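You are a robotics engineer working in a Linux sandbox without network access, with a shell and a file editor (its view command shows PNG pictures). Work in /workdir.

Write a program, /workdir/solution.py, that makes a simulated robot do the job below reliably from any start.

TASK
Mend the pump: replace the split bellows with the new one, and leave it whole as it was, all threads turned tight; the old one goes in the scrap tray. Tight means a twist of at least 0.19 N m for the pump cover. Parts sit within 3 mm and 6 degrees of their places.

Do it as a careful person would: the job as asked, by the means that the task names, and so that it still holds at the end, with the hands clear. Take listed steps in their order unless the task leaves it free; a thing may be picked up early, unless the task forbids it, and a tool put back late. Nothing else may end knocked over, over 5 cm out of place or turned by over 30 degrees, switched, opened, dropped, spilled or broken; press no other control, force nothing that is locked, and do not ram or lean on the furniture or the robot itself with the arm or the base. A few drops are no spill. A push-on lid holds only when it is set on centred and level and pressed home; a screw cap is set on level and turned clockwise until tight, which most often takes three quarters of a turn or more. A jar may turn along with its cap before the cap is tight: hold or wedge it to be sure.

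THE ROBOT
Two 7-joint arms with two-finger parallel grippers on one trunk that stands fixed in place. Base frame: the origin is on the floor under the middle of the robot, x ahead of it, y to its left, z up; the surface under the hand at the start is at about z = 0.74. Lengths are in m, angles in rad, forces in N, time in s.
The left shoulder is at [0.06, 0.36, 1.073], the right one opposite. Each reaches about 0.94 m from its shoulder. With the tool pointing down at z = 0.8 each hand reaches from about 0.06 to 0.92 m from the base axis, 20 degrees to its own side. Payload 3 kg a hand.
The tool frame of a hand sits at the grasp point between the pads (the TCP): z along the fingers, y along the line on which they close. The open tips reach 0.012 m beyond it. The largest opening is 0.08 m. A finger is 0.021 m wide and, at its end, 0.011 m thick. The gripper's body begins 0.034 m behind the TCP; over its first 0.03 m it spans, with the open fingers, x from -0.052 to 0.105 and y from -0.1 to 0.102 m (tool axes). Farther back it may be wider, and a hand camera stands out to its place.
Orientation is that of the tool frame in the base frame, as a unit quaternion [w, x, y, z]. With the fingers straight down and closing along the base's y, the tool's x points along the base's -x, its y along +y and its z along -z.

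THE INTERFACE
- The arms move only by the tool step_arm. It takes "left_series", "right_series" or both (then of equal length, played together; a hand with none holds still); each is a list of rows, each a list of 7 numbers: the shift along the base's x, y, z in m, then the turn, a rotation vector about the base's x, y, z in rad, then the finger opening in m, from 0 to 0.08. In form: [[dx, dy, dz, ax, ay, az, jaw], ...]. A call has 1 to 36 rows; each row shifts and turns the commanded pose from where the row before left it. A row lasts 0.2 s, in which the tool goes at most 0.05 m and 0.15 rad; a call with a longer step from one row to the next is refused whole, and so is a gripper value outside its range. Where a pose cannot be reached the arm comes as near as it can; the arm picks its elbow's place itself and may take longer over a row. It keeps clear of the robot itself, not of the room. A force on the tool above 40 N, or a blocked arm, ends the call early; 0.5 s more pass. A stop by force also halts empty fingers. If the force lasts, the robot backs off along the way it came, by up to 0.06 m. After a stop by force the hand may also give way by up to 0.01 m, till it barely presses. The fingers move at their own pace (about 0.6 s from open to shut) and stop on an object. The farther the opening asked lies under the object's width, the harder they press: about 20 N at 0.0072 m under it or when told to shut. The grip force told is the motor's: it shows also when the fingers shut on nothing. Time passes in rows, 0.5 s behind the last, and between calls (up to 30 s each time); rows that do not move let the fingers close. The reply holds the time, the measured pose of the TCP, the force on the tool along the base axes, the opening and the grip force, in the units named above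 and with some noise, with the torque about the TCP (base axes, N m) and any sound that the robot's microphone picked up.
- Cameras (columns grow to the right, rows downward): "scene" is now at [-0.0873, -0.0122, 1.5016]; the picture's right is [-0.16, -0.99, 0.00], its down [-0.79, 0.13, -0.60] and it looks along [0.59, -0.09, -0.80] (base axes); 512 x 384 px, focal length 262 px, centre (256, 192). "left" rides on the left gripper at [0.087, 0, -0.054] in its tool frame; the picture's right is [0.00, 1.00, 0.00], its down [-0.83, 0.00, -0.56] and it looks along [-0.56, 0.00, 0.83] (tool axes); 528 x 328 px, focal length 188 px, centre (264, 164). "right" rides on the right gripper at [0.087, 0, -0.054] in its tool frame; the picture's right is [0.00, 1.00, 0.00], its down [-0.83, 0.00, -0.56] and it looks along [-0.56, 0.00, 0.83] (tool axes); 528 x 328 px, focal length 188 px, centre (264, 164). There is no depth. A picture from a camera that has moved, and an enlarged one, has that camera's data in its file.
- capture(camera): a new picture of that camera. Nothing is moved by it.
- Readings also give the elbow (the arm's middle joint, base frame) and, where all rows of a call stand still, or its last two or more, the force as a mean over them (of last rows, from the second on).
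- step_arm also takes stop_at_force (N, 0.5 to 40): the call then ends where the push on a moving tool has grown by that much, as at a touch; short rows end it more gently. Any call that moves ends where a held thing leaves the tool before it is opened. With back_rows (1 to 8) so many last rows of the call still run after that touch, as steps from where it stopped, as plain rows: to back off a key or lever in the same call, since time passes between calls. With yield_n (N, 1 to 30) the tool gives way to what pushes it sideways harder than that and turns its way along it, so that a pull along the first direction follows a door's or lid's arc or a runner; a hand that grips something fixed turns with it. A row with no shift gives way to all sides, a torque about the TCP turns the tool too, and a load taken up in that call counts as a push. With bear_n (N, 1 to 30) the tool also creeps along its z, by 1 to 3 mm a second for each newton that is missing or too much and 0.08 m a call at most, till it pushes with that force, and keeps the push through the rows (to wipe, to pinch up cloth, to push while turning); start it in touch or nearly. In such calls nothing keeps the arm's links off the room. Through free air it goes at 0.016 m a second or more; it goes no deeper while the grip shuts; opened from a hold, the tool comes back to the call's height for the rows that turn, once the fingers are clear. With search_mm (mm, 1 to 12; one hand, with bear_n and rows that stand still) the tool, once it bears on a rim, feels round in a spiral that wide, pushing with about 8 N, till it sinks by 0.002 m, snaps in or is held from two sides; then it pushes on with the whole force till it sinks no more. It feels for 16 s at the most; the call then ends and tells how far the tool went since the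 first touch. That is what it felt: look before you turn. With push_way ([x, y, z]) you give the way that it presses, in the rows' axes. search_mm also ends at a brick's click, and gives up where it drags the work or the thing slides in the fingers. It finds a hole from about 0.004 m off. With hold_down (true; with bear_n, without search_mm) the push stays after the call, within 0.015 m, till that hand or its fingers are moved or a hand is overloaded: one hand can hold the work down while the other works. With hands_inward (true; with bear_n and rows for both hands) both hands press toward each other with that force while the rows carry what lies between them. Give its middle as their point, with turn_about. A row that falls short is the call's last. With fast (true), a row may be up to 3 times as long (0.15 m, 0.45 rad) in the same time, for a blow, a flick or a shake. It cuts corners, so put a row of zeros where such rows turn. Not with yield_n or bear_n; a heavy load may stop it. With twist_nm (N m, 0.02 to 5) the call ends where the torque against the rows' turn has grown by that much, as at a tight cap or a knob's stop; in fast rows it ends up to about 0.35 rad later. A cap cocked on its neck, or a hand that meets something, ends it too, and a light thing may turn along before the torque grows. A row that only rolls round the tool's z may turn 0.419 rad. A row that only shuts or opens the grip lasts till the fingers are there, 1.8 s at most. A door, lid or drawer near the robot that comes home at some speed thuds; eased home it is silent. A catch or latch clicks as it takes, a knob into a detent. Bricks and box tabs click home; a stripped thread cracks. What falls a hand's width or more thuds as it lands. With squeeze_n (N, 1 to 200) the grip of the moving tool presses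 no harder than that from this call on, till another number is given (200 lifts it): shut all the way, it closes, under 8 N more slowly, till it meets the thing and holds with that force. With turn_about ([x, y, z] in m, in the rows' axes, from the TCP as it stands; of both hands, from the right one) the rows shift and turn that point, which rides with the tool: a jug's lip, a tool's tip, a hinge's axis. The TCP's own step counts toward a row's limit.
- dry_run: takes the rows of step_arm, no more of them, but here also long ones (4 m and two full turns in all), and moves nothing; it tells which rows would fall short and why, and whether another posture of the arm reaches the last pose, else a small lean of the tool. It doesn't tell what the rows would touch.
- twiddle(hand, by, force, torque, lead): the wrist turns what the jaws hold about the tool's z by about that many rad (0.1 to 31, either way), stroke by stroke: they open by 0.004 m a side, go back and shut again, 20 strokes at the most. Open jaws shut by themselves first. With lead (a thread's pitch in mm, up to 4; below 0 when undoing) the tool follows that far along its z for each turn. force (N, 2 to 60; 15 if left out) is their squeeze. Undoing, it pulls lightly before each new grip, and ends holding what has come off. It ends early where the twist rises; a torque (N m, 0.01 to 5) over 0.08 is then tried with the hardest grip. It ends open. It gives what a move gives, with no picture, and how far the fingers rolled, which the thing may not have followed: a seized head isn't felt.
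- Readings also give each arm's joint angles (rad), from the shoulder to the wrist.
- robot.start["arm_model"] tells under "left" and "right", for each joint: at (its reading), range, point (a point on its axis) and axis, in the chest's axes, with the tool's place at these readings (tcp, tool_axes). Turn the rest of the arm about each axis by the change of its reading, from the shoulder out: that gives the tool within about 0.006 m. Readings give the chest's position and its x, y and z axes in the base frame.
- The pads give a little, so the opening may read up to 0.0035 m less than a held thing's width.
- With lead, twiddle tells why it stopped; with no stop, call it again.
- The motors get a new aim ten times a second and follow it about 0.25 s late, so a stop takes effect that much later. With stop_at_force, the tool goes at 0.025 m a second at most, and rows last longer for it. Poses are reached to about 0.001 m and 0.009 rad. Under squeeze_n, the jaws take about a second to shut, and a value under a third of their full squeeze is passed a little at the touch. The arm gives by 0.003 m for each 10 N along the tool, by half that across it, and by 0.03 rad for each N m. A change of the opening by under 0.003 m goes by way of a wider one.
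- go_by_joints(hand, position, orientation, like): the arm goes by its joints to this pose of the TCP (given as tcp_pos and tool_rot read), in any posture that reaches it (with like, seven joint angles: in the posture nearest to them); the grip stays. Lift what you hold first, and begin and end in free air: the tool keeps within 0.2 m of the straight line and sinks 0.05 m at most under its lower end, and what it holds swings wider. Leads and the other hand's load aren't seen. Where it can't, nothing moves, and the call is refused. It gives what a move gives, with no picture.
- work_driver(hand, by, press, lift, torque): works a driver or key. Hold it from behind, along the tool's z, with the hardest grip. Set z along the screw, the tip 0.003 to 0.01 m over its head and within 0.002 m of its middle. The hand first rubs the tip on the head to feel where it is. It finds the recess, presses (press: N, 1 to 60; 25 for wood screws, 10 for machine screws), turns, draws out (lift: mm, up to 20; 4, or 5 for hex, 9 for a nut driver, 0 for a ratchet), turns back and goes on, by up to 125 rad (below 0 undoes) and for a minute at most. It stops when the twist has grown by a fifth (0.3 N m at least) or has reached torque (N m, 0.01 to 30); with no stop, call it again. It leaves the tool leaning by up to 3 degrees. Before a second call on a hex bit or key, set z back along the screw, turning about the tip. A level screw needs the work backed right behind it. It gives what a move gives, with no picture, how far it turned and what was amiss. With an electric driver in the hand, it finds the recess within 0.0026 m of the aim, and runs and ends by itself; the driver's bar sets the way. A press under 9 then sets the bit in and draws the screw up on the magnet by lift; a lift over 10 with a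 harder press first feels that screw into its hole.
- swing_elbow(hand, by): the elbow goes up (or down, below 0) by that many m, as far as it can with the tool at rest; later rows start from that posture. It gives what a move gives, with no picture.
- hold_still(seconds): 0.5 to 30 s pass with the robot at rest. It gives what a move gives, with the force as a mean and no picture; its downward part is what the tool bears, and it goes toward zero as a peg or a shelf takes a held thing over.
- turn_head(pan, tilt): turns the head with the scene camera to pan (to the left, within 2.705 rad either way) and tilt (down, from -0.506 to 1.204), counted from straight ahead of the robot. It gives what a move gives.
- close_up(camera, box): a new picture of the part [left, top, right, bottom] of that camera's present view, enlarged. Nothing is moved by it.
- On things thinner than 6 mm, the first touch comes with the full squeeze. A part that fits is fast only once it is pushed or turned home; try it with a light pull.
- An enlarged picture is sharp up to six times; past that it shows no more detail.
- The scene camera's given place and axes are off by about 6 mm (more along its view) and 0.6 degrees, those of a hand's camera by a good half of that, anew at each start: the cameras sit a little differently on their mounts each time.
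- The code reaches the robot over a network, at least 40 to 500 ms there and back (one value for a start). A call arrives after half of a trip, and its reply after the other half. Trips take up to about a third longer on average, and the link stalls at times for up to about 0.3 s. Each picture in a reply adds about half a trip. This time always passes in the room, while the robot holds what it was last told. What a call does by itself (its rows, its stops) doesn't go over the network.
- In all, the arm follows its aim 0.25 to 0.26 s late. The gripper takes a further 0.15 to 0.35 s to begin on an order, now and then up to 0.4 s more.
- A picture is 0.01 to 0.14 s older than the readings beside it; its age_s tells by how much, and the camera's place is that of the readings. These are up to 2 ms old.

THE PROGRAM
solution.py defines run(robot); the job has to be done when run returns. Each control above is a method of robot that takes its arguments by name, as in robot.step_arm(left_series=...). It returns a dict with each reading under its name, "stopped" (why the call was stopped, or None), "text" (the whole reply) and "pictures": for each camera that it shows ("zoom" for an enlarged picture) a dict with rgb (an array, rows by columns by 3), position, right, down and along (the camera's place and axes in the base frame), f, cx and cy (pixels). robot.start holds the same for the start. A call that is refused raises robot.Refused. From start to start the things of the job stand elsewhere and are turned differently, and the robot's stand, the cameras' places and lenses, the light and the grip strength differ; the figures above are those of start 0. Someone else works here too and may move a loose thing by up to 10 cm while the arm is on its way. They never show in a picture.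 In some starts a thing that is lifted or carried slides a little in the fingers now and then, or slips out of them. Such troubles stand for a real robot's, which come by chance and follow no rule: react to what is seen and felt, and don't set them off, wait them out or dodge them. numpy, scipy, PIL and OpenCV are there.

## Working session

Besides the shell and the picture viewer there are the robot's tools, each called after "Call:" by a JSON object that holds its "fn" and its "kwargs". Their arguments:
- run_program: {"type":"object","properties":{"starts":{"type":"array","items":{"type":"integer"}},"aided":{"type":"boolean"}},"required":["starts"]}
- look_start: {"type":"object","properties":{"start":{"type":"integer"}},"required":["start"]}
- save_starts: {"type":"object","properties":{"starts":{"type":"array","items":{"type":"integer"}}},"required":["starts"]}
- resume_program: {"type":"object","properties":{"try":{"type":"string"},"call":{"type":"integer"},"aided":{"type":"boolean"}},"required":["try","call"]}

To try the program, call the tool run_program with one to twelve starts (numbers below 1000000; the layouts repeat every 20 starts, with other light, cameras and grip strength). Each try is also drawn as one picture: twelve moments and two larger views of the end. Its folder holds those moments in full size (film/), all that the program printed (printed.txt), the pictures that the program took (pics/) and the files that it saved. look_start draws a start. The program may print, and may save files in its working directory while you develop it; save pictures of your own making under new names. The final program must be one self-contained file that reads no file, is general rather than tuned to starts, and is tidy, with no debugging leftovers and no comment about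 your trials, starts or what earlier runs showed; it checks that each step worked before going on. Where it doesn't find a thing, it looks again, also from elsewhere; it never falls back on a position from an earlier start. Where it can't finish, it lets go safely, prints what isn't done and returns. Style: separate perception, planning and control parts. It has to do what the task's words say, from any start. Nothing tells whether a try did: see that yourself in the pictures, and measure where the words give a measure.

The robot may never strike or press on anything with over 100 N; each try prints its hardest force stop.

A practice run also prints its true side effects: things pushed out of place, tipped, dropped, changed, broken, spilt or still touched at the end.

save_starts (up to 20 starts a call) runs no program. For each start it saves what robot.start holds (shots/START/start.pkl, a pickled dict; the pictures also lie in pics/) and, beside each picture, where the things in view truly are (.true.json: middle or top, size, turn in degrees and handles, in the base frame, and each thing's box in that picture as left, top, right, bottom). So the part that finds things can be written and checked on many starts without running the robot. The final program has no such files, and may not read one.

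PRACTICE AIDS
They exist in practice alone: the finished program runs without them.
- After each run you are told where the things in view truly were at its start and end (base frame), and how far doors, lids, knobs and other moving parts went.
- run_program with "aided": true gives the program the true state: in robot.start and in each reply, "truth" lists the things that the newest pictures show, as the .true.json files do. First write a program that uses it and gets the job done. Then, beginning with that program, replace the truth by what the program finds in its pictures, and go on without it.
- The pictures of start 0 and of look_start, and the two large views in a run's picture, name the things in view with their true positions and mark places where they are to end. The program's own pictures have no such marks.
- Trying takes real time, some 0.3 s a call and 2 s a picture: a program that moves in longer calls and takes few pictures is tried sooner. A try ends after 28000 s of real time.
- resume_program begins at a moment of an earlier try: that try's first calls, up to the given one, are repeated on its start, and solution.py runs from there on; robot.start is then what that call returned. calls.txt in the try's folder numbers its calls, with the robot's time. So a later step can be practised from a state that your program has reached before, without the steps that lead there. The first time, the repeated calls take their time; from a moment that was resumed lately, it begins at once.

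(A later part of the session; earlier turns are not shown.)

```bash
cd /workdir && cat src/c_vision.py
```

```text
# ======================================================================================================================
# Perception: the things' outlines are laid over the pictures and moved until they lie on the pictures' edges
# ======================================================================================================================

Fit = namedtuple('Fit', 'body support')
SEEN = 0.5  # the least share of an outline that has to lie on edges for the thing to count as seen
SIGHT = np.concatenate([np.arange(0.5, 6, 0.5), np.arange(6, 160, 1.5)])[:, None] * MM
FREE = (X, Y, UP), (X, Y, UP), (8, 6, 4, 3, 2, 2)  # the shifts, turns and reaches of a fit without bounds
CAMERA_PLACE = np.array([0.0866, 0.0, -0.0538])  # of a hand's camera in the tool frame
MOUNT_DOUBT = np.array([0.004] * 3 + [0.007] * 3)


class View:
    """One picture with its camera. The mount is the camera's error: a shift and a turn in its own axes."""

    def __init__(self, picture, offset, mount):
        self.rgb, self.f = picture['rgb'], picture['f']
        self.centre = np.array([picture['cx'], picture['cy']]) - 0.5
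        self.size = np.array(self.rgb.shape[1::-1])
        axes = np.column_stack([picture['right'], picture['down'], picture['along']])
        self.told_place, self.told_axes = picture['position'] - offset, Rotation.from_matrix(axes).as_matrix()
        self.fields, self.foreground = {}, []
        self.remount(mount)

    def remount(self, mount):
        self.mount = mount
        self.eye, self.axes = self.told_place + self.told_axes @ mount[:3], self.told_axes @ rotation(mount[3:])

    def project(self, points):
        local = (points - self.eye) @ self.axes
        return self.centre + self.f * local[..., :2] / np.maximum(local[..., 2:], MM)

    def pixel_size(self, point):
        return max((point - self.eye) @ self.axes[:, 2], 0.02) / self.f

    def frames(self, points):
        """Which points are within the picture."""
        pixels = self.project(points)
        return np.all((pixels >= 3) & (pixels <= self.size - 4), axis=-1)

    def shows(self, points, others):
        """Which points are within the picture and not behind one of the bodies."""
        seen = self.frames(points)
        sight = points[:, None] + unit(self.eye - points)[:, None] * SIGHT
        for body in (*others, *self.foreground):
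            aside = np.linalg.norm(np.cross(body.foot - self.eye, unit(points - self.eye)), axis=-1)
            near = seen & (aside < np.hypot(body.shape.radius, body.shape.height))
            seen[near] = ~body.contains(sight[near]).any(axis=1)
        return seen

    def edges_at(self, pixels, body, blur):
        """At rows of pixels: the edge's direction with its angle doubled, its energy, and that with the grain added."""
        ridges = body.shape.gleam > 0
        blur = round(max(blur, body.shape.gleam / self.pixel_size(body.middle)) * 4) / 4
        if (ridges, blur) not in self.fields:
            image = cv2.GaussianBlur(np.sqrt(self.rgb.astype(np.float32) + 6), (0, 0), blur)
            cosine, sine, energy = (ridge_tensor if ridges else edge_tensor)(image, np.hypot(blur, 0.8))
            grain = 0.1 if ridges else np.clip(4 * np.percentile(energy[::4, ::4], 30), 0.01, 0.1)
            self.fields[ridges, blur] = np.dstack([cosine, sine, energy, energy + grain]).astype(np.float32)
        return cv2.remap(self.fields[ridges, blur], pixels.astype(np.float32), None, cv2.INTER_LINEAR)


def edge_tensor(image, width):
    gx, gy = (cv2.Scharr(image, cv2.CV_32F, *way, scale=width / 13) for way in ((1, 0), (0, 1)))
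    return (gx * gx - gy * gy).mean(2), (2 * gx * gy).mean(2), (gx * gx + gy * gy).mean(2)


def ridge_tensor(image, width):
    xx, xy, yy = (cv2.Sobel(image.mean(2), cv2.CV_32F, *way, scale=-width ** 2 / 2) for way in ((2, 0), (1, 1), (0, 2)))
    spread = np.hypot(xx - yy, 2 * xy) + 1e-6
    energy = np.maximum((xx + yy + spread) / 2, 0) ** 2
    return energy * (xx - yy) / spread, energy * 2 * xy / spread, energy


def outline(view, body, others, spacing=4):
    """Points on the body's edges that nothing hides, and their normals in the picture; none if too little shows."""
    step = max(spacing * view.pixel_size(body.middle), 0.5 * MM)
    points, tangents = body.shape.edges((view.eye - body.foot) @ body.frame, step)
    points, tangents = body.foot + points @ body.frame.T, tangents @ body.frame.T
    seen = view.shows(points, (body, *others))
    if seen.sum() < max(12, 0.15 * len(seen)) or view.frames(points).mean() < 0.6:
        seen[:] = False
    along = unit(view.project(points + 0.1 * MM * tangents) - view.project(points))
    return points[seen], along[seen][:, ::-1] * [1, -1]


def energy_across(edges, normals):
    """The edges' energy across the normals less their energy along them."""
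    nx, ny = normals[..., 0], normals[..., 1]
    return edges[..., 0] * (nx * nx - ny * ny) + edges[..., 1] * 2 * nx * ny


def nearest_edges(view, body, points, normals, reach):
    """For each point: how many pixels along its normal the nearest clear edge lies, and the trust in that edge."""
    steps = np.arange(-reach - 1, reach + 1.01, 0.5)
    edges = view.edges_at(view.project(points)[:, None] + steps[:, None] * normals[:, None], body, 1)
    across = energy_across(edges, normals[:, None])
    strength = np.sqrt(np.maximum(edges[..., 2] + across, 0) / 2)
    before, here, after = strength[:, :-2], strength[:, 1:-1], strength[:, 2:]
    trust = np.maximum(across / (edges[..., 3] + 1e-6), 0)[:, 1:-1] ** 2 * ((here >= before) & (here > after))
    best = np.argmax(trust * np.sqrt(here) * np.exp(-2 * (steps[1:-1] / reach) ** 2), axis=1)
    before, here, after, trust = (values[np.arange(len(best)), best] for values in (before, here, after, trust))
    peak = np.clip((after - before) / np.maximum(2 * here - before - after, 1e-9), -1, 1)
    return steps[best + 1] + 0.25 * peak, trust


def rated(view, body, others):
    """The body with its support: the share of its visible outline that lies on edges of the picture."""
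    points, normals = outline(view, body, others)
    if not len(points):
        return Fit(body, 0.0)
    offset, trust = nearest_edges(view, body, points, normals, 2)
    return Fit(body, float(np.mean(trust * np.exp(-(offset / 1.8) ** 2))))


def refine(views, body, others, shifts, turns=(), reaches=(5, 4, 3, 2, 2), mount_too=False):
    """Moves the body along the shifts and about the turns until its edges lie on those of the pictures."""
    moves = np.array([[*way * 5 * MM, 0, 0, 0] for way in shifts] + [[0, 0, 0, *way * 0.1] for way in turns])
    remounts = np.diag(MOUNT_DOUBT)[:6 * mount_too]
    small = 0.01
    for reach in reaches:
        mount, slopes, matches = views[0].mount, [], []
        for view in views:
            points, normals = outline(view, body, others)
            if not len(points):
                continue
            changed = [view.project(points + move[:3] + np.cross(move[3:], points - body.middle))
                       for move in moves * small]
            for change in remounts * small:
                view.remount(mount + change)
                changed.append(view.project(points))
                view.remount(mount)
            slopes.append(((np.array(changed) - view.project(points)) * normals).sum(axis=2).T / small)
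            matches.append(nearest_edges(view, body, points, normals, reach))
        if not slopes:
            break
        slope, (offset, trust) = np.vstack(slopes), np.hstack(matches)
        prior = np.concatenate([np.zeros(len(moves)), -(mount / MOUNT_DOUBT)[:len(remounts)]])
        step = np.zeros(len(prior))
        for _ in range(6):
            weighted = 0.1 * slope.T * trust / (1 + ((offset - slope @ step) / (0.3 * reach)) ** 2)
            step = np.linalg.solve(weighted @ slope + np.eye(len(step)), weighted @ offset + prior)
        body = body.moved(*np.split(step[:len(moves)] @ moves, 2))
        for view in views:
            view.remount(mount + step[len(moves):] @ remounts)
    return body


def likeness(view, body, points, normals, shifts, blur):
    """For each shift of the points: how well they lie on edges that run across their normals, from -1 to 1."""
    local, moves = np.float32((points - view.eye) @ view.axes), np.float32(shifts @ view.axes)
    scores = []
    for batch in np.array_split(moves, len(moves) // 2000 + 1):
        x, y, z = (local[:, i] + batch[:, i, None] for i in range(3))
        scale = np.float32(view.f) / np.maximum(z, MM)
        edges = view.edges_at(cv2.merge([x * scale + float(view.centre[0]), y * scale + float(view.centre[1])]), body, blur)
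        scores.append((energy_across(edges, np.float32(normals)) / (edges[..., 3] + 1e-6)).mean(axis=1))
    return np.concatenate(scores)


def scan(view, poses, half, others, ways=(X, Y), count=4, coarseness=2.0, each=8):
    """The likeliest few places of a body that lies within half a width of one of the poses, along two ways."""
    found = []
    for body in poses:
        points, normals = outline(view, body, others, 3 * coarseness)
        if not len(points):
            continue
        steps = span(half, coarseness * view.pixel_size(body.middle))
        shifts, blur, few = grid(steps, steps) @ np.array(ways), 0.75 * coarseness, slice(0, None, len(points) // 20 + 1)
        rough = likeness(view, body, points[few], normals[few], shifts, blur)
        likely, scores = np.argsort(-rough)[:300 + len(shifts) // 25], np.full(len(shifts), -1, np.float32)
        scores[likely] = likeness(view, body, points, normals, shifts[likely], blur)
        peaks = likely[(scores >= cv2.dilate(scores.reshape(len(steps), -1), np.ones((5, 5))).ravel())[likely]]
        found += [(scores[i], body, shifts[i]) for i in peaks[np.argsort(-scores[peaks])[:each]]]
    return [body.moved(shift) for _, body, shift in sorted(found, key=lambda entry: -entry[0])[:count]]


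def best(*fits):
    return max(fits, key=lambda fit: fit.support, default=Fit(None, 0.0))


def best_fit(view, guesses, others, shifts=(X, Y), turns=(UP,)):
    return best(*(rated(view, refine([view], body, others, shifts, turns), others) for body in guesses))


def tiled(poses, half, tile):
    """Copies of the poses, spread so that scans of one tile each cover an area of this half width."""
    steps = span(half - tile, 2 * tile)
    return [body.moved(shift) for shift in grid(steps, steps, [0]) for body in poses]


def measure(view, poses, half, others):
    """The body near one of the poses: at that pose's height and tilt, unless it clearly fits better free."""
    fineness = 1.5 if isinstance(poses[0].shape, Coil) else 3.0
    resting = best_fit(view, scan(view, poses, half, others, count=5, coarseness=fineness), others)
    if resting.body is None:
        return resting
    free = rated(view, refine([view], resting.body, others, *FREE), others)
    return free if free.support > resting.support + 0.06 else resting


def measure_held(view, expected, tool):
    """The body between the fingers, which may have slid along the pads or swung in them."""
    x, y, z = tool.T
    guesses = [expected] + scan(view, [expected], 2 * MM, [], (x, z), 2, 1.5)
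    fit = best_fit(view, guesses, [], (x, y, z), ())
    if fit.support < SEEN:
        guesses = scan(view, [expected], 15 * MM, [], (x, z), 8, 2)
        guesses += scan(view, [expected.moved(0, y * swing) for swing in span(0.6, 0.15)], 15 * MM, [], (x, z), 6, 3)
        fit = best(fit, best_fit(view, guesses, [], (x, y, z), (y,)))
    if fit.body is None:
        return fit
    swung = best_fit(view, [fit.body], [], (x, y, z), (y,))
    return swung if swung.support > fit.support + 0.04 else fit


def measure_twice(views, guess, others):
    """The body near the guess, in any pose, as two pictures from different places agree on it."""
    first, second = views
    body = measure(first, guess.spun(), 0.015, others).body or guess
    guesses = [body] + scan(second, [body], 0.02, others, (unit(body.middle - first.eye), X), 2, 2)
    bodies = [refine(views, body, others, *FREE) for body in guesses]
    return best(*(Fit(body, min(rated(view, body, others).support for view in views)) for body in bodies))


def colour_of(view, body, others):
    """The shares of red, green and blue in what the picture shows of the body."""
    points = body.filling()
    columns, rows = np.round(view.project(points[view.shows(points, others)])).astype(int).T
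    colour = np.median(view.rgb[rows, columns], axis=0) + 5 if len(rows) else np.ones(3)
    return colour / colour.sum()


def overlaps(body, others):
    points = body.filling()
    return np.any([other.contains(points) for other in others], axis=0).mean() > 0.25


def could_be(part, view, body, others):
    """Whether the body has the part's colour and stands clear of the others. The bellows differ only in colour."""
    if overlaps(body, others):
        return False
    colour = colour_of(view, body, others)
    errors = {twin: np.linalg.norm(colour - twin.colour) for twin in (OLD_BELLOWS, *STACK) if twin.shape is part.shape}
    return errors[part] < 0.13 and errors[part] == min(errors.values())


def tumbled(shape, place, tilts):
    """The shape at these tilts toward all sides, with its middle over the place and its lowest point at its height."""
    poses = []
    for tilt in tilts:
        for bearing in np.linspace(0, 2 * np.pi, 1 + int(28 * np.sin(tilt)), endpoint=False):
            body = Body(shape, place, rotation(UP * bearing) @ rotation(Y * tilt))
            poses.append(body.moved(place - body.middle).resting(place[2]))
    return poses + poses[0].spun()[2::2]


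def sightings(part, view, poses, half, others):
    """What looks like the part within half a width of the poses, likeliest first."""
    coarseness = 1.5 if part is SPRING else np.clip(part.shape.radius / view.pixel_size(poses[0].middle) / 12, 2, 5)
    guesses = (body for body in scan(view, poses, half, [], count=80, coarseness=coarseness, each=3)
               if could_be(part, view, body, others))
    fits = [rated(view, refine([view], body, others, *FREE), others) for body, _ in zip(guesses, range(10))]
    return [fit.body for fit in sorted(fits, key=lambda fit: -fit.support) if fit.support >= SEEN - 0.05]


def looks_empty(view, body, others):
    """Whether the bench shows no strong edges where the body is to stand, as far as the others leave it in view."""
    cell, radius = 1 * MM, body.shape.radius + 8 * MM
    steps = span(radius + 10 * MM, cell)
    points = body.foot + grid(steps, steps, [0])
    seen = view.shows(points, others).reshape(len(steps), -1).astype(np.uint8)
    seen = (cv2.erode(seen, np.ones((21, 21))) > 0) & (flat_distance(points, body.foot) < radius).reshape(seen.shape)
    energy = view.edges_at(view.project(points).reshape(*seen.shape, 2), Body(HOUSING, body.foot), 1.5)[..., 2]
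    return np.sum(seen & (energy > 0.8)) * cell ** 2 < 15 * MM ** 2


def calibrate(views, body, others):
    """Fits the mount of one camera and the place of a body to pictures of it from several sides."""
    marks = []
    for view in views:
        guesses = scan(view, [body], 14 * MM, others, count=1, coarseness=2.5)
        marks.append(view.project((guesses or [body])[0].top))

    def misfit(unknowns):
        for view in views:
            view.remount(unknowns[:6])
        errors = [(view.project(body.top + unknowns[6:]) - mark) / 3 for view, mark in zip(views, marks)]
        return np.concatenate([*errors, unknowns[:6] / MOUNT_DOUBT, unknowns[6:] / 0.01])

    unknowns = least_squares(misfit, np.zeros(9), x_scale=0.003, loss='soft_l1').x
    misfit(unknowns)
    body = refine(views, body.moved(unknowns[6:]), others, (X, Y, UP), (), (10, 8, 6, 4, 3, 2, 2), mount_too=True)
    return Fit(body, min(rated(view, body, others).support for view in views))


class Camera:
    """A camera, with what is known of its errors: an offset in the base frame, and its mount."""

    def __init__(self, robot, name):
        self.robot, self.name = robot, name
        self.offset, self.mount = np.zeros(3), np.zeros(6)
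        self.whole = View(robot.start['pictures'][name], self.offset, self.mount)

    def capture(self):
        self.whole = View(self.robot.capture(camera=self.name)['pictures'][self.name], self.offset, self.mount)
        return self.whole

    def close_up(self, point, radius):
        """An enlarged picture of what lies within the radius of the point."""
        whole = self.whole
        half = np.minimum(max(radius / whole.pixel_size(point), 20), whole.size / 2)
        middle = np.clip(whole.project(point), half, whole.size - half)
        box = [int(round(edge)) for edge in (*(middle - half), *(middle + half))]
        return View(self.robot.close_up(camera=self.name, box=box)['pictures']['zoom'], self.offset, self.mount)


class HandCamera(Camera):
    """A camera that rides on an arm. The pose that comes with its picture is also the newest reading of the arm."""

    def __init__(self, robot, arm):
        super().__init__(robot, arm.side)
        self.arm, self.calibrated = arm, False
        self.offset = self.whole.told_place - arm.position - arm.frame @ CAMERA_PLACE
        self.axes_on_tool = arm.frame.T @ self.whole.told_axes

    def close_up(self, point, radius):
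        arm = self.arm
        self.whole.told_place = arm.position + arm.frame @ CAMERA_PLACE
        self.whole.told_axes = arm.frame @ self.axes_on_tool
        self.whole.remount(self.mount)
        view = super().close_up(point, radius)
        arm.frame = view.told_axes @ self.axes_on_tool.T
        arm.position = view.told_place - arm.frame @ CAMERA_PLACE
        view.foreground.append(Body(Fingers(arm.opening), arm.position, arm.frame))
        return view

    def learn(self, views, body, others):
        """Learns its mount from pictures of the body; returns the body at its true place."""
        fit = calibrate(views, body, others)
        if fit.support >= SEEN:
            self.mount, self.calibrated = views[0].mount, True
        return fit.body
```

```bash
cd /workdir && cat src/d_planning.py src/e_control.py
```

```text
# ======================================================================================================================
# Planning
# ======================================================================================================================

REACH = 0.77  # from the shoulder, with the fingers down
LEAN = 0.93  # the most that the fingers lean from the vertical
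ROOM = 6 * MM  # wanted between the hand and other things
SPINS = [rotation(UP * angle) for angle in np.arange(24) * np.pi / 12]
TILE = 0.065  # half the width of what one picture of a search covers

# Where each part is best laid, from the middle of the mat: the flat ones on the side away from the pump.
PARKING = {COVER: (0.07, -0.055), PLATE: (-0.07, -0.07), BUTTON: (0.085, 0.055), VALVE: (0.0, 0.035),
           SPRING: (-0.075, 0.035), OLD_BELLOWS: (0.0, 0.08), NEW_BELLOWS: (0.0, 0.08)}

Load = namedtuple('Load', 'part hold grip')  # a part in the hand, where the pads take it, its pose in the tool frame
Plan = namedtuple('Plan', 'position frame load')


class Bench:
    """What is known of the things on the bench."""

    def __init__(self, pump, mat, tray, new_bellows):
        self.housing, self.mat, self.tray = Body(HOUSING, pump.foot), mat, tray
        self.fixtures = [body.moved(pump.foot) for body in FIXTURES]
        self.height = pump.foot[2] - STAND.height
        self.parts = {part: self.seat(part) for part in (OLD_BELLOWS, *STACK)}
        self.parts[COVER], self.parts[NEW_BELLOWS] = self.seat(COVER).moved(-THREAD * UP), new_bellows
        self.left_end = max(tray.foot[1], new_bellows.foot[1])  # so far the bench is known to go

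    def seat(self, part):
        return Body(part.shape, self.housing.at(part.seat))

    def bodies(self, *but):
        """All things but the given parts and bodies."""
        parts = [body for part, body in self.parts.items() if part not in but]
        return [body for body in (self.housing, self.tray, *self.fixtures, *parts) if body not in but]

    def in_pump(self, body):
        return flat_distance(body.middle, self.housing.foot) < HOUSING.radius

    def in_tray(self, body):
        local = body.relative(self.tray.foot, self.tray.frame)
        return np.all(np.abs(local.filling()[:, :2]) < TRAY.outer) and local.lowest < TRAY.floor + 4 * MM

    def is_parked(self, part):
        body = self.parts[part]
        return (body.tilt < 0.1 and flat_distance(body.middle, self.housing.foot) > 0.11
                and flat_distance(body.middle, self.tray.foot) > 0.09 and body.lowest < self.height + 6 * MM)

    def is_seated(self, part):
        body, seat = self.parts[part], self.seat(part)
        play = 1.5 * MM if part is NEW_BELLOWS else 2.5 * MM
        return (flat_distance(body.middle, seat.middle) < play and abs(body.middle[2] - seat.middle[2]) < 2 * MM
                and body.tilt < 0.06)

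    def highest(self):
        return max(body.highest for body in self.bodies())

    def travel_height(self):
        """For the TCP of an empty hand."""
        return max(self.height + 0.125, self.highest() + 0.03)

    def carry_height(self, load, first, last):
        """For the TCP, so that hand and load clear everything while the tool turns from one frame to the other."""
        turn = rotation_vector(last @ first.T)
        frames = [rotation(turn * share) @ first for share in np.linspace(0, 1, 5)]
        lowest = min(min(load.grip.carried(0, frame).lowest, (hand_points(load.hold.opening) @ frame[2]).min())
                     for frame in frames)
        return self.highest() + 14 * MM - lowest

    def clearance(self, plan):
        """The least distance between the hand and the other things, at the pose and backed off from it."""
        points = hand_points(plan.load.hold.opening)
        points = plan.position + np.vstack([points, points - standoff(plan.load) * UP]) @ plan.frame.T
        if points[:, 2].min() < self.height + MM:
            return 0.0
        gaps = [ROOM]
        for body in self.bodies(plan.load.part):
            near = np.linalg.norm(points - body.middle, axis=1) < body.shape.radius + body.shape.height + ROOM
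            gaps.extend(body.distance(points[near]))
        return min(gaps)

    def free_places(self, part, arms, roomy):
        """Places for the part that all these arms reach, best first: on the mat, and if asked far from all things."""
        steps = span(0.4, 0.01)
        points = at_height(self.housing.foot, self.height) + grid(steps, steps, [0])
        radius = max(part.shape.radius, 0.03)
        inset = MAT.inner - np.abs((points - self.mat.foot) @ self.mat.frame)[:, :2] - radius - 0.015
        gap = np.min([flat_distance(points, body.middle) - body.shape.radius for body in self.bodies(part)
                      if not self.in_pump(body)], axis=0) - radius
        from_pump = flat_distance(points, self.housing.foot)
        between = (points[:, 1] > self.mat.foot[1]) & (points[:, 1] < self.left_end)
        usable = (inset[:, 0] > 0) & ((inset[:, 1] > 0) | between) & (gap > 0.012) & (from_pump > radius + 0.13)
        for arm in arms:
            usable &= flat_distance(points, arm.shoulder) < REACH - 0.02
        wish = self.mat.foot + self.mat.frame @ [*PARKING[part], 0]
        cost = (flat_distance(points, wish) + 0.3 * (inset[:, 1] < 0) + 3 * np.maximum(0.03 + 0.1 * roomy - gap, 0)
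                + 3 * np.maximum(0.18 + 0.07 * roomy - from_pump, 0))
        places = []
        for point in points[usable][np.argsort(cost[usable])]:
            if all(flat_distance(point, place) > 0.04 for place in places):
                places.append(point)
        return places

    def search_areas(self, part):
        """Where to look for a lost part, nearest first, each place with the heights and tilts that it may have there."""
        centre, lost = at_height(self.housing.foot, self.height), self.parts[part].middle
        tilts, rests = span(np.pi / 2, 0.22) + np.pi / 2, np.unique(part.shape.rests)
        if part is SPRING:
            tilts, rests = tilts[tilts < 1.6], rests[rests < 1.6]
        tiles = centre + grid([-1, 0, 1], np.arange(-4, 4), [0]) * 2 * TILE
        tiles = sorted(tiles, key=lambda tile: flat_distance(tile, lost))
        areas = [(tile, [self.height], rests) for tile in tiles]
        areas.append((centre, self.housing.foot[2] + np.array([0.006, 0.028, 0.048]), tilts))
        areas.sort(key=lambda area: flat_distance(area[0], lost))
        return areas + [(tile, [self.height + 5 * MM], tilts) for tile in tiles]


def finger_points(inner, outer, step):
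    """Points on the two fingers, in the tool frame, as their faces go from one opening to another."""
    sides = np.linspace(inner / 2, outer / 2 + 0.011, 1 + int(np.ceil(((outer - inner) / 2 + 0.011) / step)))
    points = grid(span(0.0105, step), sides, span(0.023, step) - 0.011)
    points[:, 1] += 0.3 * (0.012 - points[:, 2]) * (points[:, 1] == sides[-1])
    return np.vstack([points, points * [1, -1, 1]])


@lru_cache(None)
def hand_points(opening):
    """Points on the fingers, the gripper's body and the camera, in the tool frame."""
    across = span(0.102, 0.015)
    box_and_camera = [(-0.052, -0.044), (-0.052, -0.065), (0.055, -0.05), (0.078, -0.036), (0.096, -0.047),
                      (0.106, -0.062)]
    return np.vstack([finger_points(opening, opening, 0.011), grid(span(0.032, 0.016), across, [-0.034]),
                      grid([-0.032, 0.032], across, [-0.05, -0.07, -0.1]),
                      *(grid([x], span(0.03, 0.015), [z]) for x, z in box_and_camera)])


def standoff(load):
    """How far the hand has to back off until its fingers are clear of the part."""
    return 0.022 - load.grip.lowest


def is_usual(load):
    return load.hold is load.part.holds[0] and load.grip.tilt > np.pi - 0.45


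def squared(load, grip):
    """The load with a grip that has been seen, as the pads square and centre it between them."""
    out, _, height = load.hold.contact
    axis = load.grip.axis if out else unit(grip.axis * [1, 0, 1])
    grip = grip.moved(0, rotation_vector(turning(grip.axis, axis)))
    return load._replace(grip=grip.moved(-Y * grip.at(height)[1]))


def ways_down(load):
    """Which ways in the tool frame can point up as the load is put on a flat bench, each with its cost.

    It is best if the part stands at once; else if it drops to its foot; else if it comes to rest nearer to that.
    """
    shape, grip = load.part.shape, load.grip
    leans = span(LEAN, 0.07)[:, None]
    ups = np.vstack([grip.axis, *(np.sin(leans) * way - np.cos(leans) * UP for way in (X, Y))])
    tilts = np.arccos(np.clip(ups @ grip.axis, -1, 1))
    clear = (hand_points(load.hold.opening) @ ups.T).min(axis=0) > ups @ grip.foot - depth(shape, tilts) + 1.5 * MM
    rests = shape.settled(tilts + 0.15)
    costs = 3 * rests + 2 * np.abs(tilts - rests) + 0.2 * np.arccos(-ups[:, 2])
    usable = np.flatnonzero(clear & (-ups[:, 2] > np.cos(LEAN) - 1e-6))
    return [(costs[i], ups[i]) for i in usable[np.argsort(costs[usable])]]


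@lru_cache(None)
def loads_for(part):
    """The ways to hold the part, each with its cost: the usual ones, and others for a part that has fallen."""
    loads = []
    for lean in (0.0, 0.35, -0.35):
        frame = rotation(Y * lean) @ DOWN
        grip = Body(part.shape, -frame[:, 2] * (part.grip + 0.01 * abs(lean)), frame)
        loads.append((abs(lean), Load(part, part.holds[0], grip)))
    for hold in part.holds:
        swept = np.vstack([finger_points(hold.width + 5 * MM, hold.opening, 3.6 * MM), hand_points(hold.opening)])
        for spin, lean, x, z in grid([0, np.pi], np.arange(19) * np.pi / 18, [-7.5, 0, 7.5], [1, 5, 9]):
            frame = rotation(UP * spin) @ rotation(Y * lean) @ hold.axes
            load = Load(part, hold, Body(part.shape, np.array([x, 0, z]) * MM - frame @ hold.contact, frame))
            ways = ways_down(load) if load.grip.distance(swept).min() > 1.2 * MM else []
            if ways:
                righting = ways[0][0] * (0.1 if part is OLD_BELLOWS else 1)
                loads.append((1 + righting + 0.03 * (abs(x) + z), load))
    return loads


def ranked(bench, options, yaw_range):
    """Of plans with their costs, those in which the hand touches nothing, best first."""
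    queue = [(cost + 0.1 * abs(heading(plan.frame)) + 0.3 * (1 + plan.frame[2, 2]), False, index, plan)
             for index, (cost, plan) in enumerate(options)
             if yaw_range[0] < heading(plan.frame) < yaw_range[1] and -plan.frame[2, 2] > np.cos(LEAN) - 1e-6]
    heapq.heapify(queue)
    while queue:
        cost, checked, index, plan = heapq.heappop(queue)
        if checked:
            yield plan
        elif (room := bench.clearance(plan)) > MM:
            heapq.heappush(queue, (cost + 100 * (ROOM - room), True, index, plan))


def pick_options(part, body):
    for end in [body, body.flipped()] if part is SPRING else [body]:
        level = unit(np.cross(UP, end.axis)) if np.sin(end.tilt) > 0.15 else turning(UP, end.axis) @ Y
        axes = np.column_stack([np.cross(level, end.axis), level, end.axis])
        for cost, load in loads_for(part):
            for spin in SPINS:
                frame = axes @ spin @ load.grip.frame.T
                yield cost, Plan(end.foot - frame @ load.grip.foot, frame, load)


def put_options(load, place, upright):
    """A part that cannot be stood up is laid crosswise, as the hand can then lean either way to take it again."""
    for cost, up in [(0.0, load.grip.axis)] if upright else ways_down(load):
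        level = turning(DOWN @ up, UP) @ DOWN
        for frame in (spin @ level for spin in SPINS):
            body = load.grip.carried(0, frame)
            lengthwise = abs(body.axis[0]) * (body.shape.settled(body.tilt) > 0)
            yield cost + 0.5 * lengthwise, Plan(place - at_height(body.foot, body.lowest), frame, load)


# ======================================================================================================================
# Control
# ======================================================================================================================

class Arm:
    """One arm with its gripper: its readings, and the pose that it was last told to take."""

    def __init__(self, robot, side):
        self.robot, self.side = robot, side
        model = robot.start['arm_model'][side]
        self.shoulder, self.wrist_range = np.add(robot.start['chest position'], model['point'][0]), model['range'][6]
        self.rest = np.array([0.42, 0.49 * np.sign(self.shoulder[1]), 1.05])
        self.read(robot.start)
        self.aim, self.aim_frame, self.jaw = self.position, self.frame, 0.08
        self.rest_joints, self.misses = None, []

    def read(self, reply):
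        self.position = np.array(reply[f'{self.side}_tcp_pos'])
        self.frame = Rotation.from_quat(np.roll(reply[f'{self.side}_tool_rot'], -1)).as_matrix()
        self.opening, self.joints = reply[f'{self.side}_opening'], reply[f'{self.side}_joint angles']

    def reaches(self, *points):
        return all(flat_distance(point, self.shoulder) < REACH for point in points)

    def yaw_range(self):
        """The turns about the vertical, counted from DOWN, that the wrist allows hereabouts."""
        straight = self.joints[6] + heading(self.frame)
        return max(straight - self.wrist_range[1] + 0.2, -3.05), min(straight - self.wrist_range[0] - 0.2, 3.05)

    def first_yaw(self, stroke):
        """Where a turn of the wrist by this much can begin."""
        lowest, highest = self.yaw_range()
        return float(np.clip(0.0, lowest, highest - stroke))

    def rows(self, shift, turn, step, turn_step):
        count = max(1, int(np.ceil(max(np.linalg.norm(shift) / step, np.linalg.norm(turn) / turn_step))))
        return [[float(value) for value in (*shift / count, *turn / count, self.jaw)]] * count

    def play(self, shift=0 * UP, turn=0 * UP, step=0.04, turn_step=0.13, pause=0, **options):
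        """Shifts and turns the tool in even rows; returns why it was stopped, if it was."""
        rows = self.rows(shift, turn, step, turn_step) + [[0.0] * 6 + [self.jaw]] * pause
        for first in range(0, len(rows), 36):
            reply = self.robot.step_arm(**{f'{self.side}_series': rows[first:first + 36]}, **options)
            self.read(reply)
            if reply['stopped']:
                break
        if reply['stopped'] and "on the row's line" in reply['text']:
            self.aim = self.aim + unit(shift) * ((self.position - self.aim) @ unit(shift))
        elif reply['stopped'] or 'out of reach' in reply['text']:
            self.aim, self.aim_frame = self.position, self.frame
        else:
            self.aim, self.aim_frame = self.aim + shift, rotation(turn) @ self.aim_frame
        return reply['stopped']

    def move(self, position, frame=None, step=0.04):
        """A move through free air."""
        turn = 0 * UP if frame is None else rotation_vector(frame @ self.aim_frame.T)
        if np.linalg.norm(position - self.aim) < 0.2 * MM and np.linalg.norm(turn) < 0.002:
            return
        stopped = self.play(position - self.aim, turn, step, pause=1)
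        if stopped:
            raise Trouble(f'the {self.side} arm was stopped: {stopped}')
        if np.linalg.norm(position - self.position) > 0.012:
            self.misses.append((position, self.frame))
            raise Trouble(f'the {self.side} arm does not reach {np.round(position, 3)}')

    def can_take(self, position, frame):
        """Whether the arm can come down to this pose, and has some lean to spare there."""
        for missed, missed_frame in self.misses:
            if flat_distance(position, missed) < 0.1 and np.linalg.norm(rotation_vector(frame @ missed_frame.T)) < 0.4:
                return False
        above = at_height(position, self.aim[2])
        rows = self.rows(above - self.aim, rotation_vector(frame @ self.aim_frame.T), 0.05, 0.2)
        rows += self.rows(position - above, 0 * UP, 0.05, 1) + self.rows(0 * UP, 0.25 * np.cross(frame[:, 2], UP), 1, 1)
        return 'every row is in reach' in self.robot.dry_run(**{f'{self.side}_series': rows[:36]})['text']

    def settle(self, position, tolerance=0.5 * MM):
        """Takes out what the last move has left between the measured position and this one."""
        for _ in range(5):
            error = position - self.position
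            if np.abs(error * [1, 1, 0.5]).max() < tolerance:
                break
            self.move(self.aim + 0.7 * error)

    def rise(self, z, step=0.04):
        if self.aim[2] < z:
            self.move(at_height(self.aim, z), step=step)

    def travel(self, position, frame, height):
        """Goes to a pose; unless it is nearly there, by way of this height at least."""
        if flat_distance(position, self.aim) > 0.02 or np.linalg.norm(rotation_vector(frame @ self.aim_frame.T)) > 0.2:
            self.rise(height)
            self.move(at_height(position, max(position[2], height)), frame)
        self.move(position, frame)

    def back_off(self, distance):
        self.move(self.aim - self.aim_frame[:, 2] * distance, step=0.012)

    def go_home(self):
        """Goes out of the way, into the posture that it had there the first time."""
        self.travel(self.rest, DOWN, BENCH_HEIGHT + 0.2)
        if self.rest_joints is None:
            self.rest_joints = self.joints
        elif np.abs(np.subtract(self.joints, self.rest_joints)).max() > 0.4:
            with suppress(self.robot.Refused):
                self.read(self.robot.go_by_joints(hand=self.side, position=self.rest.tolist(), orientation=[0, 0, 1, 0],
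                                                  like=list(self.rest_joints)))

    def feel(self, shift, force, step):
        """Shifts the tool until it touches something; returns whether it did."""
        stopped = self.play(shift, step=step, stop_at_force=force)
        if stopped and 'left the' in stopped:
            raise Trouble(stopped)
        return bool(stopped)

    def roll(self, angle):
        stopped = self.play(turn=UP * angle, turn_step=0.4) if abs(angle) > 0.01 else None
        if stopped:
            raise Trouble(f'the {self.side} wrist was stopped: {stopped}')

    def close(self, force):
        self.jaw = 0.0
        self.play(squeeze_n=force)

    def open(self, width):
        self.jaw = width
        self.play()
```

```bash
cd /workdir && cat src/f_job.py
```

```text
# ======================================================================================================================
# The job
# ======================================================================================================================

STROKE = 3.0  # of the wrist on the cover
TIGHT = 0.3  # N m; the cover needs 0.19
ATTEMPTS = 8


class Mender:
    def __init__(self, robot):
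        self.robot = robot
        self.right, self.left = Arm(robot, 'right'), Arm(robot, 'left')
        self.cameras = {arm: HandCamera(robot, arm) for arm in (self.right, self.left)}
        self.scene = Camera(robot, 'scene')
        self.arm, self.bench = self.right, None
        self.load, self.last_seen = None, None  # what the working arm holds, and where that was last seen

    def steps(self):
        steps = [('find the pump, the mat, the tray and the new bellows', lambda: self.persist(self.survey)),
                 ('unscrew the cover', lambda: self.persist(self.unscrew))]
        steps += [(f'take the {part.name} off', partial(self.take_off, part)) for part in STACK[:0:-1]]
        steps += [('put the split bellows in the scrap tray', self.scrap)]
        steps += [(f'put the {part.name} in', partial(self.put_in, part)) for part in STACK]
        return steps + [('screw the cover tight', lambda: self.persist(self.tighten, self.set_cover_anew)),
                        ('see that the split bellows still lies in the tray', self.scrap)]

    def persist(self, attempt, remedy=None):
        """Repeats an attempt until it tells of success, with the remedy in between."""
        trouble = None
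        for count in range(ATTEMPTS):
            try:
                if trouble:
                    self.recover()
                if count and remedy:
                    remedy()
                if attempt():
                    return
                trouble = None
            except Trouble as error:
                trouble = error
                print(f'Once more: {trouble}.')
        raise Stuck(trouble or f'{ATTEMPTS} attempts were in vain')

    # ---- Getting to know the bench

    def survey(self):
        for arm in (self.left, self.right):
            arm.go_home()
        pump = self.spot_pump()
        mat, tray, bellows = (self.spot(name, shape, pump) for name, shape in
                              (('mat', MAT), ('scrap tray', TRAY), (NEW_BELLOWS.name, BELLOWS)))
        self.arm.travel(pump.top + 0.13 * UP, DOWN, pump.top[2] + 0.13)
        near = measure(self.cameras[self.arm].close_up(pump.top, 0.11), [pump], 0.04, [])
        if near.body is None:
            raise Trouble('the hand camera does not see the pump')
        exact = self.calibrate_on(Body(CLOSED_PUMP, at_height(near.body.foot, pump.foot[2])), [])
        self.scene.offset = self.scene.offset + (pump.foot - exact.foot) * [1, 1, 0]
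        self.bench = Bench(exact, *(body.moved(exact.foot - pump.foot) for body in (mat, tray, bellows)))
        return True

    def spot_pump(self):
        poses = tiled([Body(CLOSED_PUMP, [0.6, 0, BENCH_HEIGHT + STAND.height])], 0.6, 0.1)
        for pan in (-0.1, -0.6, 0.4):
            self.robot.turn_head(pan=pan, tilt=0.9)
            for guess in scan(self.scene.capture(), poses, 0.1, [], count=5, coarseness=1):
                if measure(self.scene.close_up(guess.top, 0.2), [guess], 0.02, []).support >= SEEN:
                    return guess
        raise Trouble('the pump is not to be seen')

    def spot(self, name, shape, pump):
        """Finds a thing on the bench near the pump with the scene camera."""
        poses = tiled(Body(shape, at_height(pump.foot, BENCH_HEIGHT)).spun(), 0.45, 0.15)
        for aside in (0.0, 0.2, -0.2, 0.35, -0.35):
            centre = pump.foot + aside * Y
            if aside:
                self.robot.turn_head(pan=float(np.arctan2(centre[1], centre[0])), tilt=0.9)
                self.scene.capture()
            view = self.scene.close_up(centre, 0.3 if aside else 0.36)
            fit = best_fit(view, scan(view, poses, 0.15, [pump], count=3, coarseness=2.2), [pump])
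            if fit.body and best_fit(view, [fit.body], [pump], (X, Y, UP)).support >= SEEN:
                return fit.body
        raise Trouble(f'the {name} is not to be seen')

    def calibrate_on(self, body, others):
        """Looks at the body from five poses to learn the errors of the hand's camera; returns its true place."""
        arm, camera = self.arm, self.cameras[self.arm]
        arm.jaw = 0.08
        arm.travel(body.top + 0.13 * UP, DOWN, body.top[2] + 0.08)
        yaw, lean = arm.first_yaw(STROKE), rotation(-0.5 * np.sign(arm.shoulder[1]) * X)
        poses = [(0.13, DOWN), (0.08, lean @ DOWN)]
        poses += [(height, rotation(UP * (yaw + turn)) @ DOWN) for height, turn in ((0.04, 0), (0.07, 1.5), (0.06, 3))]
        views = []
        for height, frame in poses:
            arm.move(body.top - frame[:, 2] * height, frame)
            views.append(camera.close_up(body.top - 0.01 * UP, 0.075))
        arm.roll(-yaw - 3)
        exact = camera.learn(views, body, others)
        if not camera.calibrated:
            raise Trouble(f'the {arm.side} camera could not be calibrated')
        return exact

    # ---- Looking

    def arm_for(self, *places):
        """The arm that reaches all these places, or else the one nearer to the first."""
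        for arm in (self.right, self.left):
            if arm.reaches(*places):
                return arm
        return min((self.right, self.left), key=lambda arm: flat_distance(places[0], arm.shoulder))

    def use(self, arm):
        """Changes hands."""
        if arm is not self.arm:
            self.arm.go_home()
            self.arm = arm
        if not self.cameras[arm].calibrated and arm.reaches(self.bench.housing.foot):
            self.calibrate_on(self.bench.housing, list(self.bench.parts.values()))

    def hover(self, body, aside=0.0):
        """Brings the empty hand over the body, or as near as it reaches."""
        arm, height = self.arm, self.bench.travel_height()
        way = (body.middle + aside * Y - arm.shoulder) * [1, 1, 0]
        position = arm.shoulder + unit(way) * np.clip(np.linalg.norm(way), 0.33, REACH)
        arm.travel(at_height(position, max(body.highest + 0.06, height)), DOWN, height)

    def in_view(self, *but):
        """The things that may hide something from the hand's camera."""
        return self.bench.bodies(*but) + ([self.held()] if self.load else [])

    def close_up(self, body, least=0.038):
        return self.cameras[self.arm].close_up(body.middle, max(body.shape.radius + 0.011, least))

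    def find(self, part):
        """Looks for the part where it is thought to be, then all around; returns it as it is now."""
        bench, believed, others = self.bench, self.bench.parts[part], self.in_view(part)
        self.hover(believed)
        view = self.close_up(believed)
        fit = measure(view, believed.spun(), 0.012, others)
        if fit.support < SEEN + 0.1 and bench.in_pump(believed):
            fit = best(fit, measure(view, bench.seat(part).spun(), 0.012, others))
        body = fit.body if fit.support >= SEEN and not overlaps(fit.body, others) else self.search(part)
        bench.parts[part] = body.flipped() if part is SPRING and body.tilt > np.pi / 2 else body
        if bench.in_pump(body):
            self.note_shifts(part)
        return bench.parts[part]

    def note_shifts(self, part):
        """The housing has play between its pegs, and the bellows in the housing."""
        bench = self.bench
        view, others = self.close_up(bench.housing.moved(0.025 * UP)), self.in_view(bench.housing)
        fit = best_fit(view, scan(view, [bench.housing], 4 * MM, others), others, turns=())
        if fit.support >= SEEN:
            bench.housing = fit.body
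        if part is PLATE and bench.in_pump(bench.parts[NEW_BELLOWS]):
            fit = measure(view, [bench.parts[NEW_BELLOWS]], 4 * MM, self.in_view(NEW_BELLOWS))
            if fit.support >= SEEN:
                bench.parts[NEW_BELLOWS] = fit.body

    def search(self, part):
        """Looks all over the bench and into the pump; what looks like the part is checked from two more sides."""
        others = self.in_view(part)
        for place, heights, tilts in self.bench.search_areas(part):
            area = Body(HOUSING, at_height(place, np.mean(heights) - HOUSING.height / 2))
            self.use(self.arm_for(place))
            self.hover(area)
            view = self.close_up(area, TILE + part.shape.radius + 0.01)
            poses = [pose for z in heights for pose in tumbled(part.shape, at_height(place, z), tilts)]
            for guess in sightings(part, view, poses, TILE, others)[:2]:
                views = []
                for aside in (-0.025, 0.025):
                    self.hover(guess, aside)
                    views.append(self.close_up(guess, part.shape.radius + 0.025))
                fit = measure_twice(views, guess, others)
                if fit.support >= SEEN and could_be(part, views[0], fit.body, others):
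                    return fit.body
        raise Stuck(f'the {part.name} is not to be found')

    def find_tray(self):
        bench, hand = self.bench, self.cameras[self.arm]
        for camera, half in ((hand, 0.02), (self.scene, 0.15), (hand, 0.15)):
            view, others = camera.close_up(bench.tray.middle, half + 0.1), self.in_view(bench.tray)
            poses = [bench.tray] if half < 0.05 else tiled(bench.tray.spun(), half, 0.05)
            fit = best_fit(view, scan(view, poses, min(half, 0.05), others, coarseness=3), others)
            if fit.support >= SEEN:
                bench.tray = fit.body
                return
        raise Trouble('the scrap tray is not to be found')

    def sight(self, part, body):
        """The part, which should be right before the fingers as this body."""
        poses = Body(part.near, body.foot, body.frame).spun()
        fit = measure(self.close_up(body, 0.024), poses, 5 * MM, self.in_view(part))
        if fit.support < SEEN - 0.05:
            raise Trouble(f'the {part.name} is not before the fingers')
        return fit.body

    def check_load(self):
        """Measures how the part lies in the fingers now; returns whether it could be made out."""
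        if self.arm.opening < self.load.hold.width / 2:
            raise Trouble(f'the {self.load.part.name} is no longer in the hand')
        fit = measure_held(self.close_up(self.held(), 0.024), self.held(), self.arm.frame)
        if fit.support >= SEEN - 0.05:
            self.note_load(self.load, fit.body)
        return fit.support >= SEEN - 0.05

    def note_load(self, load, body):
        self.load, self.last_seen = squared(load, body.relative(self.arm.position, self.arm.frame)), body

    def held(self):
        return self.load.grip.carried(self.arm.position, self.arm.frame)

    # ---- Handling

    def choose(self, options):
        """The best plan that the arm can follow, if there is one."""
        arm, refused = self.arm, []
        for plan in ranked(self.bench, options, arm.yaw_range()):
            if not any(np.allclose(plan.frame, frame, atol=0.05) for frame in refused):
                plain = arm.reaches(plan.position) and np.allclose(plan.frame, DOWN, atol=0.1)
                if plain or arm.can_take(plan.position, plan.frame):
                    return plan
                refused.append(plan.frame)
        return None

    def pick(self, part):
        """Takes hold of the part, which has just been found, and lifts it."""
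        arm, plan = self.arm, self.choose(pick_options(part, self.bench.parts[part]))
        if plan is None:
            raise Trouble(f'the {arm.side} hand cannot get at the {part.name}')
        position, frame, load = plan
        body, way = load.grip.carried(position, frame), frame[:, 2] * standoff(load)
        arm.jaw = load.hold.opening
        arm.travel(position - way, frame, arm.aim[2])
        seen = self.sight(part, body)
        position = position + (seen.middle - body.middle) * [1, 1, 0]
        arm.settle(position - way, 1.5 * MM)
        touched = arm.feel(position - arm.position, 6, 0.005 if is_usual(load) else 0.002)
        if touched and np.linalg.norm(position - arm.position) > 3 * MM:
            raise Trouble(f'the fingers touched something on the way to the {part.name}')
        seen = self.sight(part, seen)
        arm.settle(plan.position + np.maximum(seen.middle - body.middle, [-1, -1, 0]), 0.7 * MM)
        arm.close(part.squeeze)
        self.note_load(load, seen)
        del self.bench.parts[part]
        if abs(arm.opening - load.hold.width) > 3.5 * MM:
            self.let_go()
            raise Trouble(f'the fingers did not close on the {part.name} as they should')
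        self.lift(frame)

    def lift(self, frame):
        """Raises the load until it clears everything on the bench, also as the tool turns to this frame."""
        for _ in range(3):
            height = self.bench.carry_height(self.load, self.arm.aim_frame, frame)
            if height - self.arm.aim[2] < 3 * MM:
                break
            self.arm.rise(height, step=0.015)
            self.check_load()

    def carry(self, place):
        """Brings the load over the place; returns whether its pose in the fingers is known."""
        self.lift(DOWN)
        height = self.bench.carry_height(self.load, self.arm.aim_frame, DOWN)
        self.arm.move(at_height(place - DOWN @ self.load.grip.foot, height), DOWN, 0.03)
        return self.check_load()

    def lower(self, place, entry, mouth=None):
        """Lowers the load, by way of the mouth of its guide if it has one; returns how far over the place it stops."""
        arm, plan = self.arm, self.choose(put_options(self.load, place, upright=mouth is not None))
        if plan is None:
            return np.inf
        position, frame, (part, _, grip) = plan
        foot, above = position + frame @ grip.foot, position[2] + entry + 3 * MM
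        arm.rise(self.bench.carry_height(self.load, arm.aim_frame, frame) - 3 * MM)
        arm.move(at_height(position, max(arm.aim[2], above)), frame, 0.03)
        touched = arm.aim[2] > above + 2 * MM and arm.feel((above - arm.position[2]) * UP, 3, 0.005)
        for over, height, down in ((foot if mouth is None else mouth, entry + 3 * MM, entry), (foot, 3 * MM, 8 * MM)):
            if not touched:
                arm.settle(at_height(over, foot[2] + height) - arm.frame @ grip.foot)
                touched = arm.feel(-down * UP, 3, 0.002)
        if not touched:
            raise Trouble(f'there is nothing under the {part.name} where it should stand')
        return self.held().foot[2] - foot[2]

    def let_go(self):
        load, body = self.load, self.held()
        self.arm.open(load.hold.opening)
        self.bench.parts[load.part], self.load = Body(load.part.shape, body.foot, body.frame).settled(), None
        self.arm.back_off(standoff(load))

    def park(self, arms):
        """Puts the load on a free place that these arms reach: upright, as far as the grip allows."""
        part = self.load.part
        for place in self.bench.free_places(part, arms, roomy=not is_usual(self.load))[:ATTEMPTS]:
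            self.carry(place)
            standing = Body(part.shape, place)
            view = self.cameras[self.arm].close_up(place, part.shape.radius + 0.03)
            if looks_empty(view, standing, self.in_view()) and self.lower(place, 8 * MM) < 6 * MM:
                return self.let_go()
        raise Trouble(f'there is no free place for the {part.name}')

    def recover(self):
        """After trouble: notes a load that has fallen, parks one that is still held, and backs the hand off."""
        arm = self.arm
        arm.play()
        if not self.load:
            arm.back_off(0.035)
        elif arm.opening > self.load.hold.width / 2:
            self.park([arm])
        else:
            part, self.load = self.load.part, None
            self.bench.parts[part] = Body(part.shape, at_height(self.last_seen.middle, self.bench.height))
            arm.open(part.holds[0].opening)
        arm.rise(self.bench.travel_height() if self.bench else BENCH_HEIGHT + 0.2)

    def transfer(self, part, destination, deliver, is_done):
        """One attempt to move a part, unless it is where it belongs; returns whether it is seen to be there."""
        self.use(self.arm_for(self.bench.parts[part].middle, destination))
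        body = self.find(part)
        if is_done():
            return True
        if self.arm is not self.arm_for(body.middle, destination):
            return False
        self.pick(part)
        if self.arm.reaches(destination):
            deliver()
        else:
            self.park([self.left, self.right])
        self.find(part)
        return is_done()

    # ---- The steps

    def take_off(self, part):
        self.persist(partial(self.transfer, part, self.bench.mat.foot, lambda: self.park([self.arm]),
                             partial(self.bench.is_parked, part)))

    def scrap(self):
        bench = self.bench

        def deliver():
            for _ in range(3):
                place = bench.tray.foot
                self.carry(place)
                self.find_tray()
                if flat_distance(place, bench.tray.foot) < 0.03:
                    break
            if self.lower(bench.tray.at(TRAY.floor), 8 * MM) > 6 * MM:
                raise Trouble('the split bellows did not go down into the tray')
            self.let_go()

        def is_done():
            if flat_distance(bench.parts[OLD_BELLOWS].middle, bench.tray.foot) > 0.15:
                return False
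            self.find_tray()
            return bench.in_tray(bench.parts[OLD_BELLOWS])

        self.persist(lambda: self.transfer(OLD_BELLOWS, bench.tray.foot, deliver, is_done))

    def put_in(self, part):
        bench = self.bench

        def deliver():
            if not is_usual(self.load):
                return self.park([self.arm])
            mouth = (bench.parts[GUIDES[part]] if part in GUIDES else bench.housing).top
            if not self.carry(mouth):
                raise Trouble(f'it is not clear how the {part.name} lies in the fingers')
            if self.lower(bench.seat(part).foot, part.entry, mouth) > part.entry - 4 * MM:
                raise Trouble(f'the {part.name} did not go in')
            self.let_go()

        def start_over():
            """Stands the part on the bench, and sees that the one under it has not been disturbed."""
            self.take_off(part)
            if part is not STACK[0]:
                self.put_in(STACK[STACK.index(part) - 1])

        self.persist(partial(self.transfer, part, bench.housing.foot, deliver, partial(bench.is_seated, part)),
                     start_over)

    def stroke(self, turn, **options):
        """Takes the cover by its collar and turns it along its thread; returns the turn made and why it stopped."""
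        arm, cover, hold = self.arm, self.bench.parts[COVER], COVER.holds[0]
        arm.move(cover.at(COVER.grip))
        arm.settle(cover.at(COVER.grip), 0.7 * MM)
        arm.close(40)
        if abs(arm.opening - hold.width) > 3.5 * MM:
            arm.open(hold.opening)
            raise Trouble('the fingers did not close on the collar of the cover')
        before = arm.frame
        stopped = arm.play(UP * PITCH * turn / (2 * np.pi), UP * turn, **options)
        made, loose = rotation_vector(arm.frame @ before.T)[2], self.bench.seat(COVER).foot[2]
        height = np.clip(cover.foot[2] + PITCH * made / (2 * np.pi), loose - THREAD, loose)
        self.bench.parts[COVER] = Body(cover.shape, at_height(cover.foot, height))
        arm.open(hold.opening)
        arm.move(arm.aim + 3 * MM * UP)
        return made, stopped

    def reach_for_cover(self, turn):
        """Brings the open hand over the cover, with the wrist turned so far on from where its range begins."""
        arm, cover = self.arm, self.bench.parts[COVER]
        self.hover(cover)
        arm.jaw = COVER.holds[0].opening
        yaw = arm.first_yaw(STROKE)
        arm.move(cover.top + 0.015 * UP)
        arm.roll(yaw + turn)

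    def thread_depth(self):
        """Looks how far the cover is screwed down."""
        self.arm.move(self.arm.aim + 0.02 * UP)
        self.arm.roll(-heading(self.arm.aim_frame))
        cover = self.find(COVER)
        return self.bench.seat(COVER).foot[2] - cover.foot[2]

    def unscrew(self):
        self.reach_for_cover(0)
        for _ in range(3):
            made, _ = self.stroke(STROKE, turn_step=0.25)
            self.arm.roll(-made)
        return self.thread_depth() < 1.5 * MM

    def tighten(self):
        """Screws the cover down until the twist rises; returns whether it then sits level at the thread's end."""
        self.reach_for_cover(STROKE)
        for _ in range(5):
            made, stopped = self.stroke(-STROKE, turn_step=0.1, twist_nm=TIGHT)
            if stopped:
                break
            self.arm.roll(-made)
        home = self.thread_depth() > THREAD - 1.5 * MM and self.bench.parts[COVER].tilt < 0.04
        return home and 'torque grew' in (stopped or '')

    def set_cover_anew(self):
        self.persist(self.unscrew)
        self.take_off(COVER)
        self.put_in(BUTTON)
        self.put_in(COVER)

    def withdraw(self):
        """Puts down what is held, as well as may be, and takes the hand away."""
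        try:
            self.recover()
        except (Trouble, self.robot.Refused) as trouble:
            print(f'The hand could not be cleared as planned: {trouble}.')
            if self.load:
                self.arm.play(UP * (BENCH_HEIGHT - self.arm.aim[2]), step=0.003, stop_at_force=3)
                self.arm.open(self.load.hold.opening)
        self.arm.play(UP * max(BENCH_HEIGHT + 0.2 - self.arm.aim[2], 0))
        self.arm.play(self.arm.rest - self.arm.aim, rotation_vector(DOWN @ self.arm.aim_frame.T))


def run(robot):
    mender = Mender(robot)
    steps = mender.steps()
    try:
        while steps:
            steps[0][1]()
            steps.pop(0)
        print('The pump is mended.')
    except (Stuck, robot.Refused) as reason:
        print(f'Gave up: {reason}. Not done: {"; ".join(name for name, _ in steps)}.')
    mender.withdraw()
```

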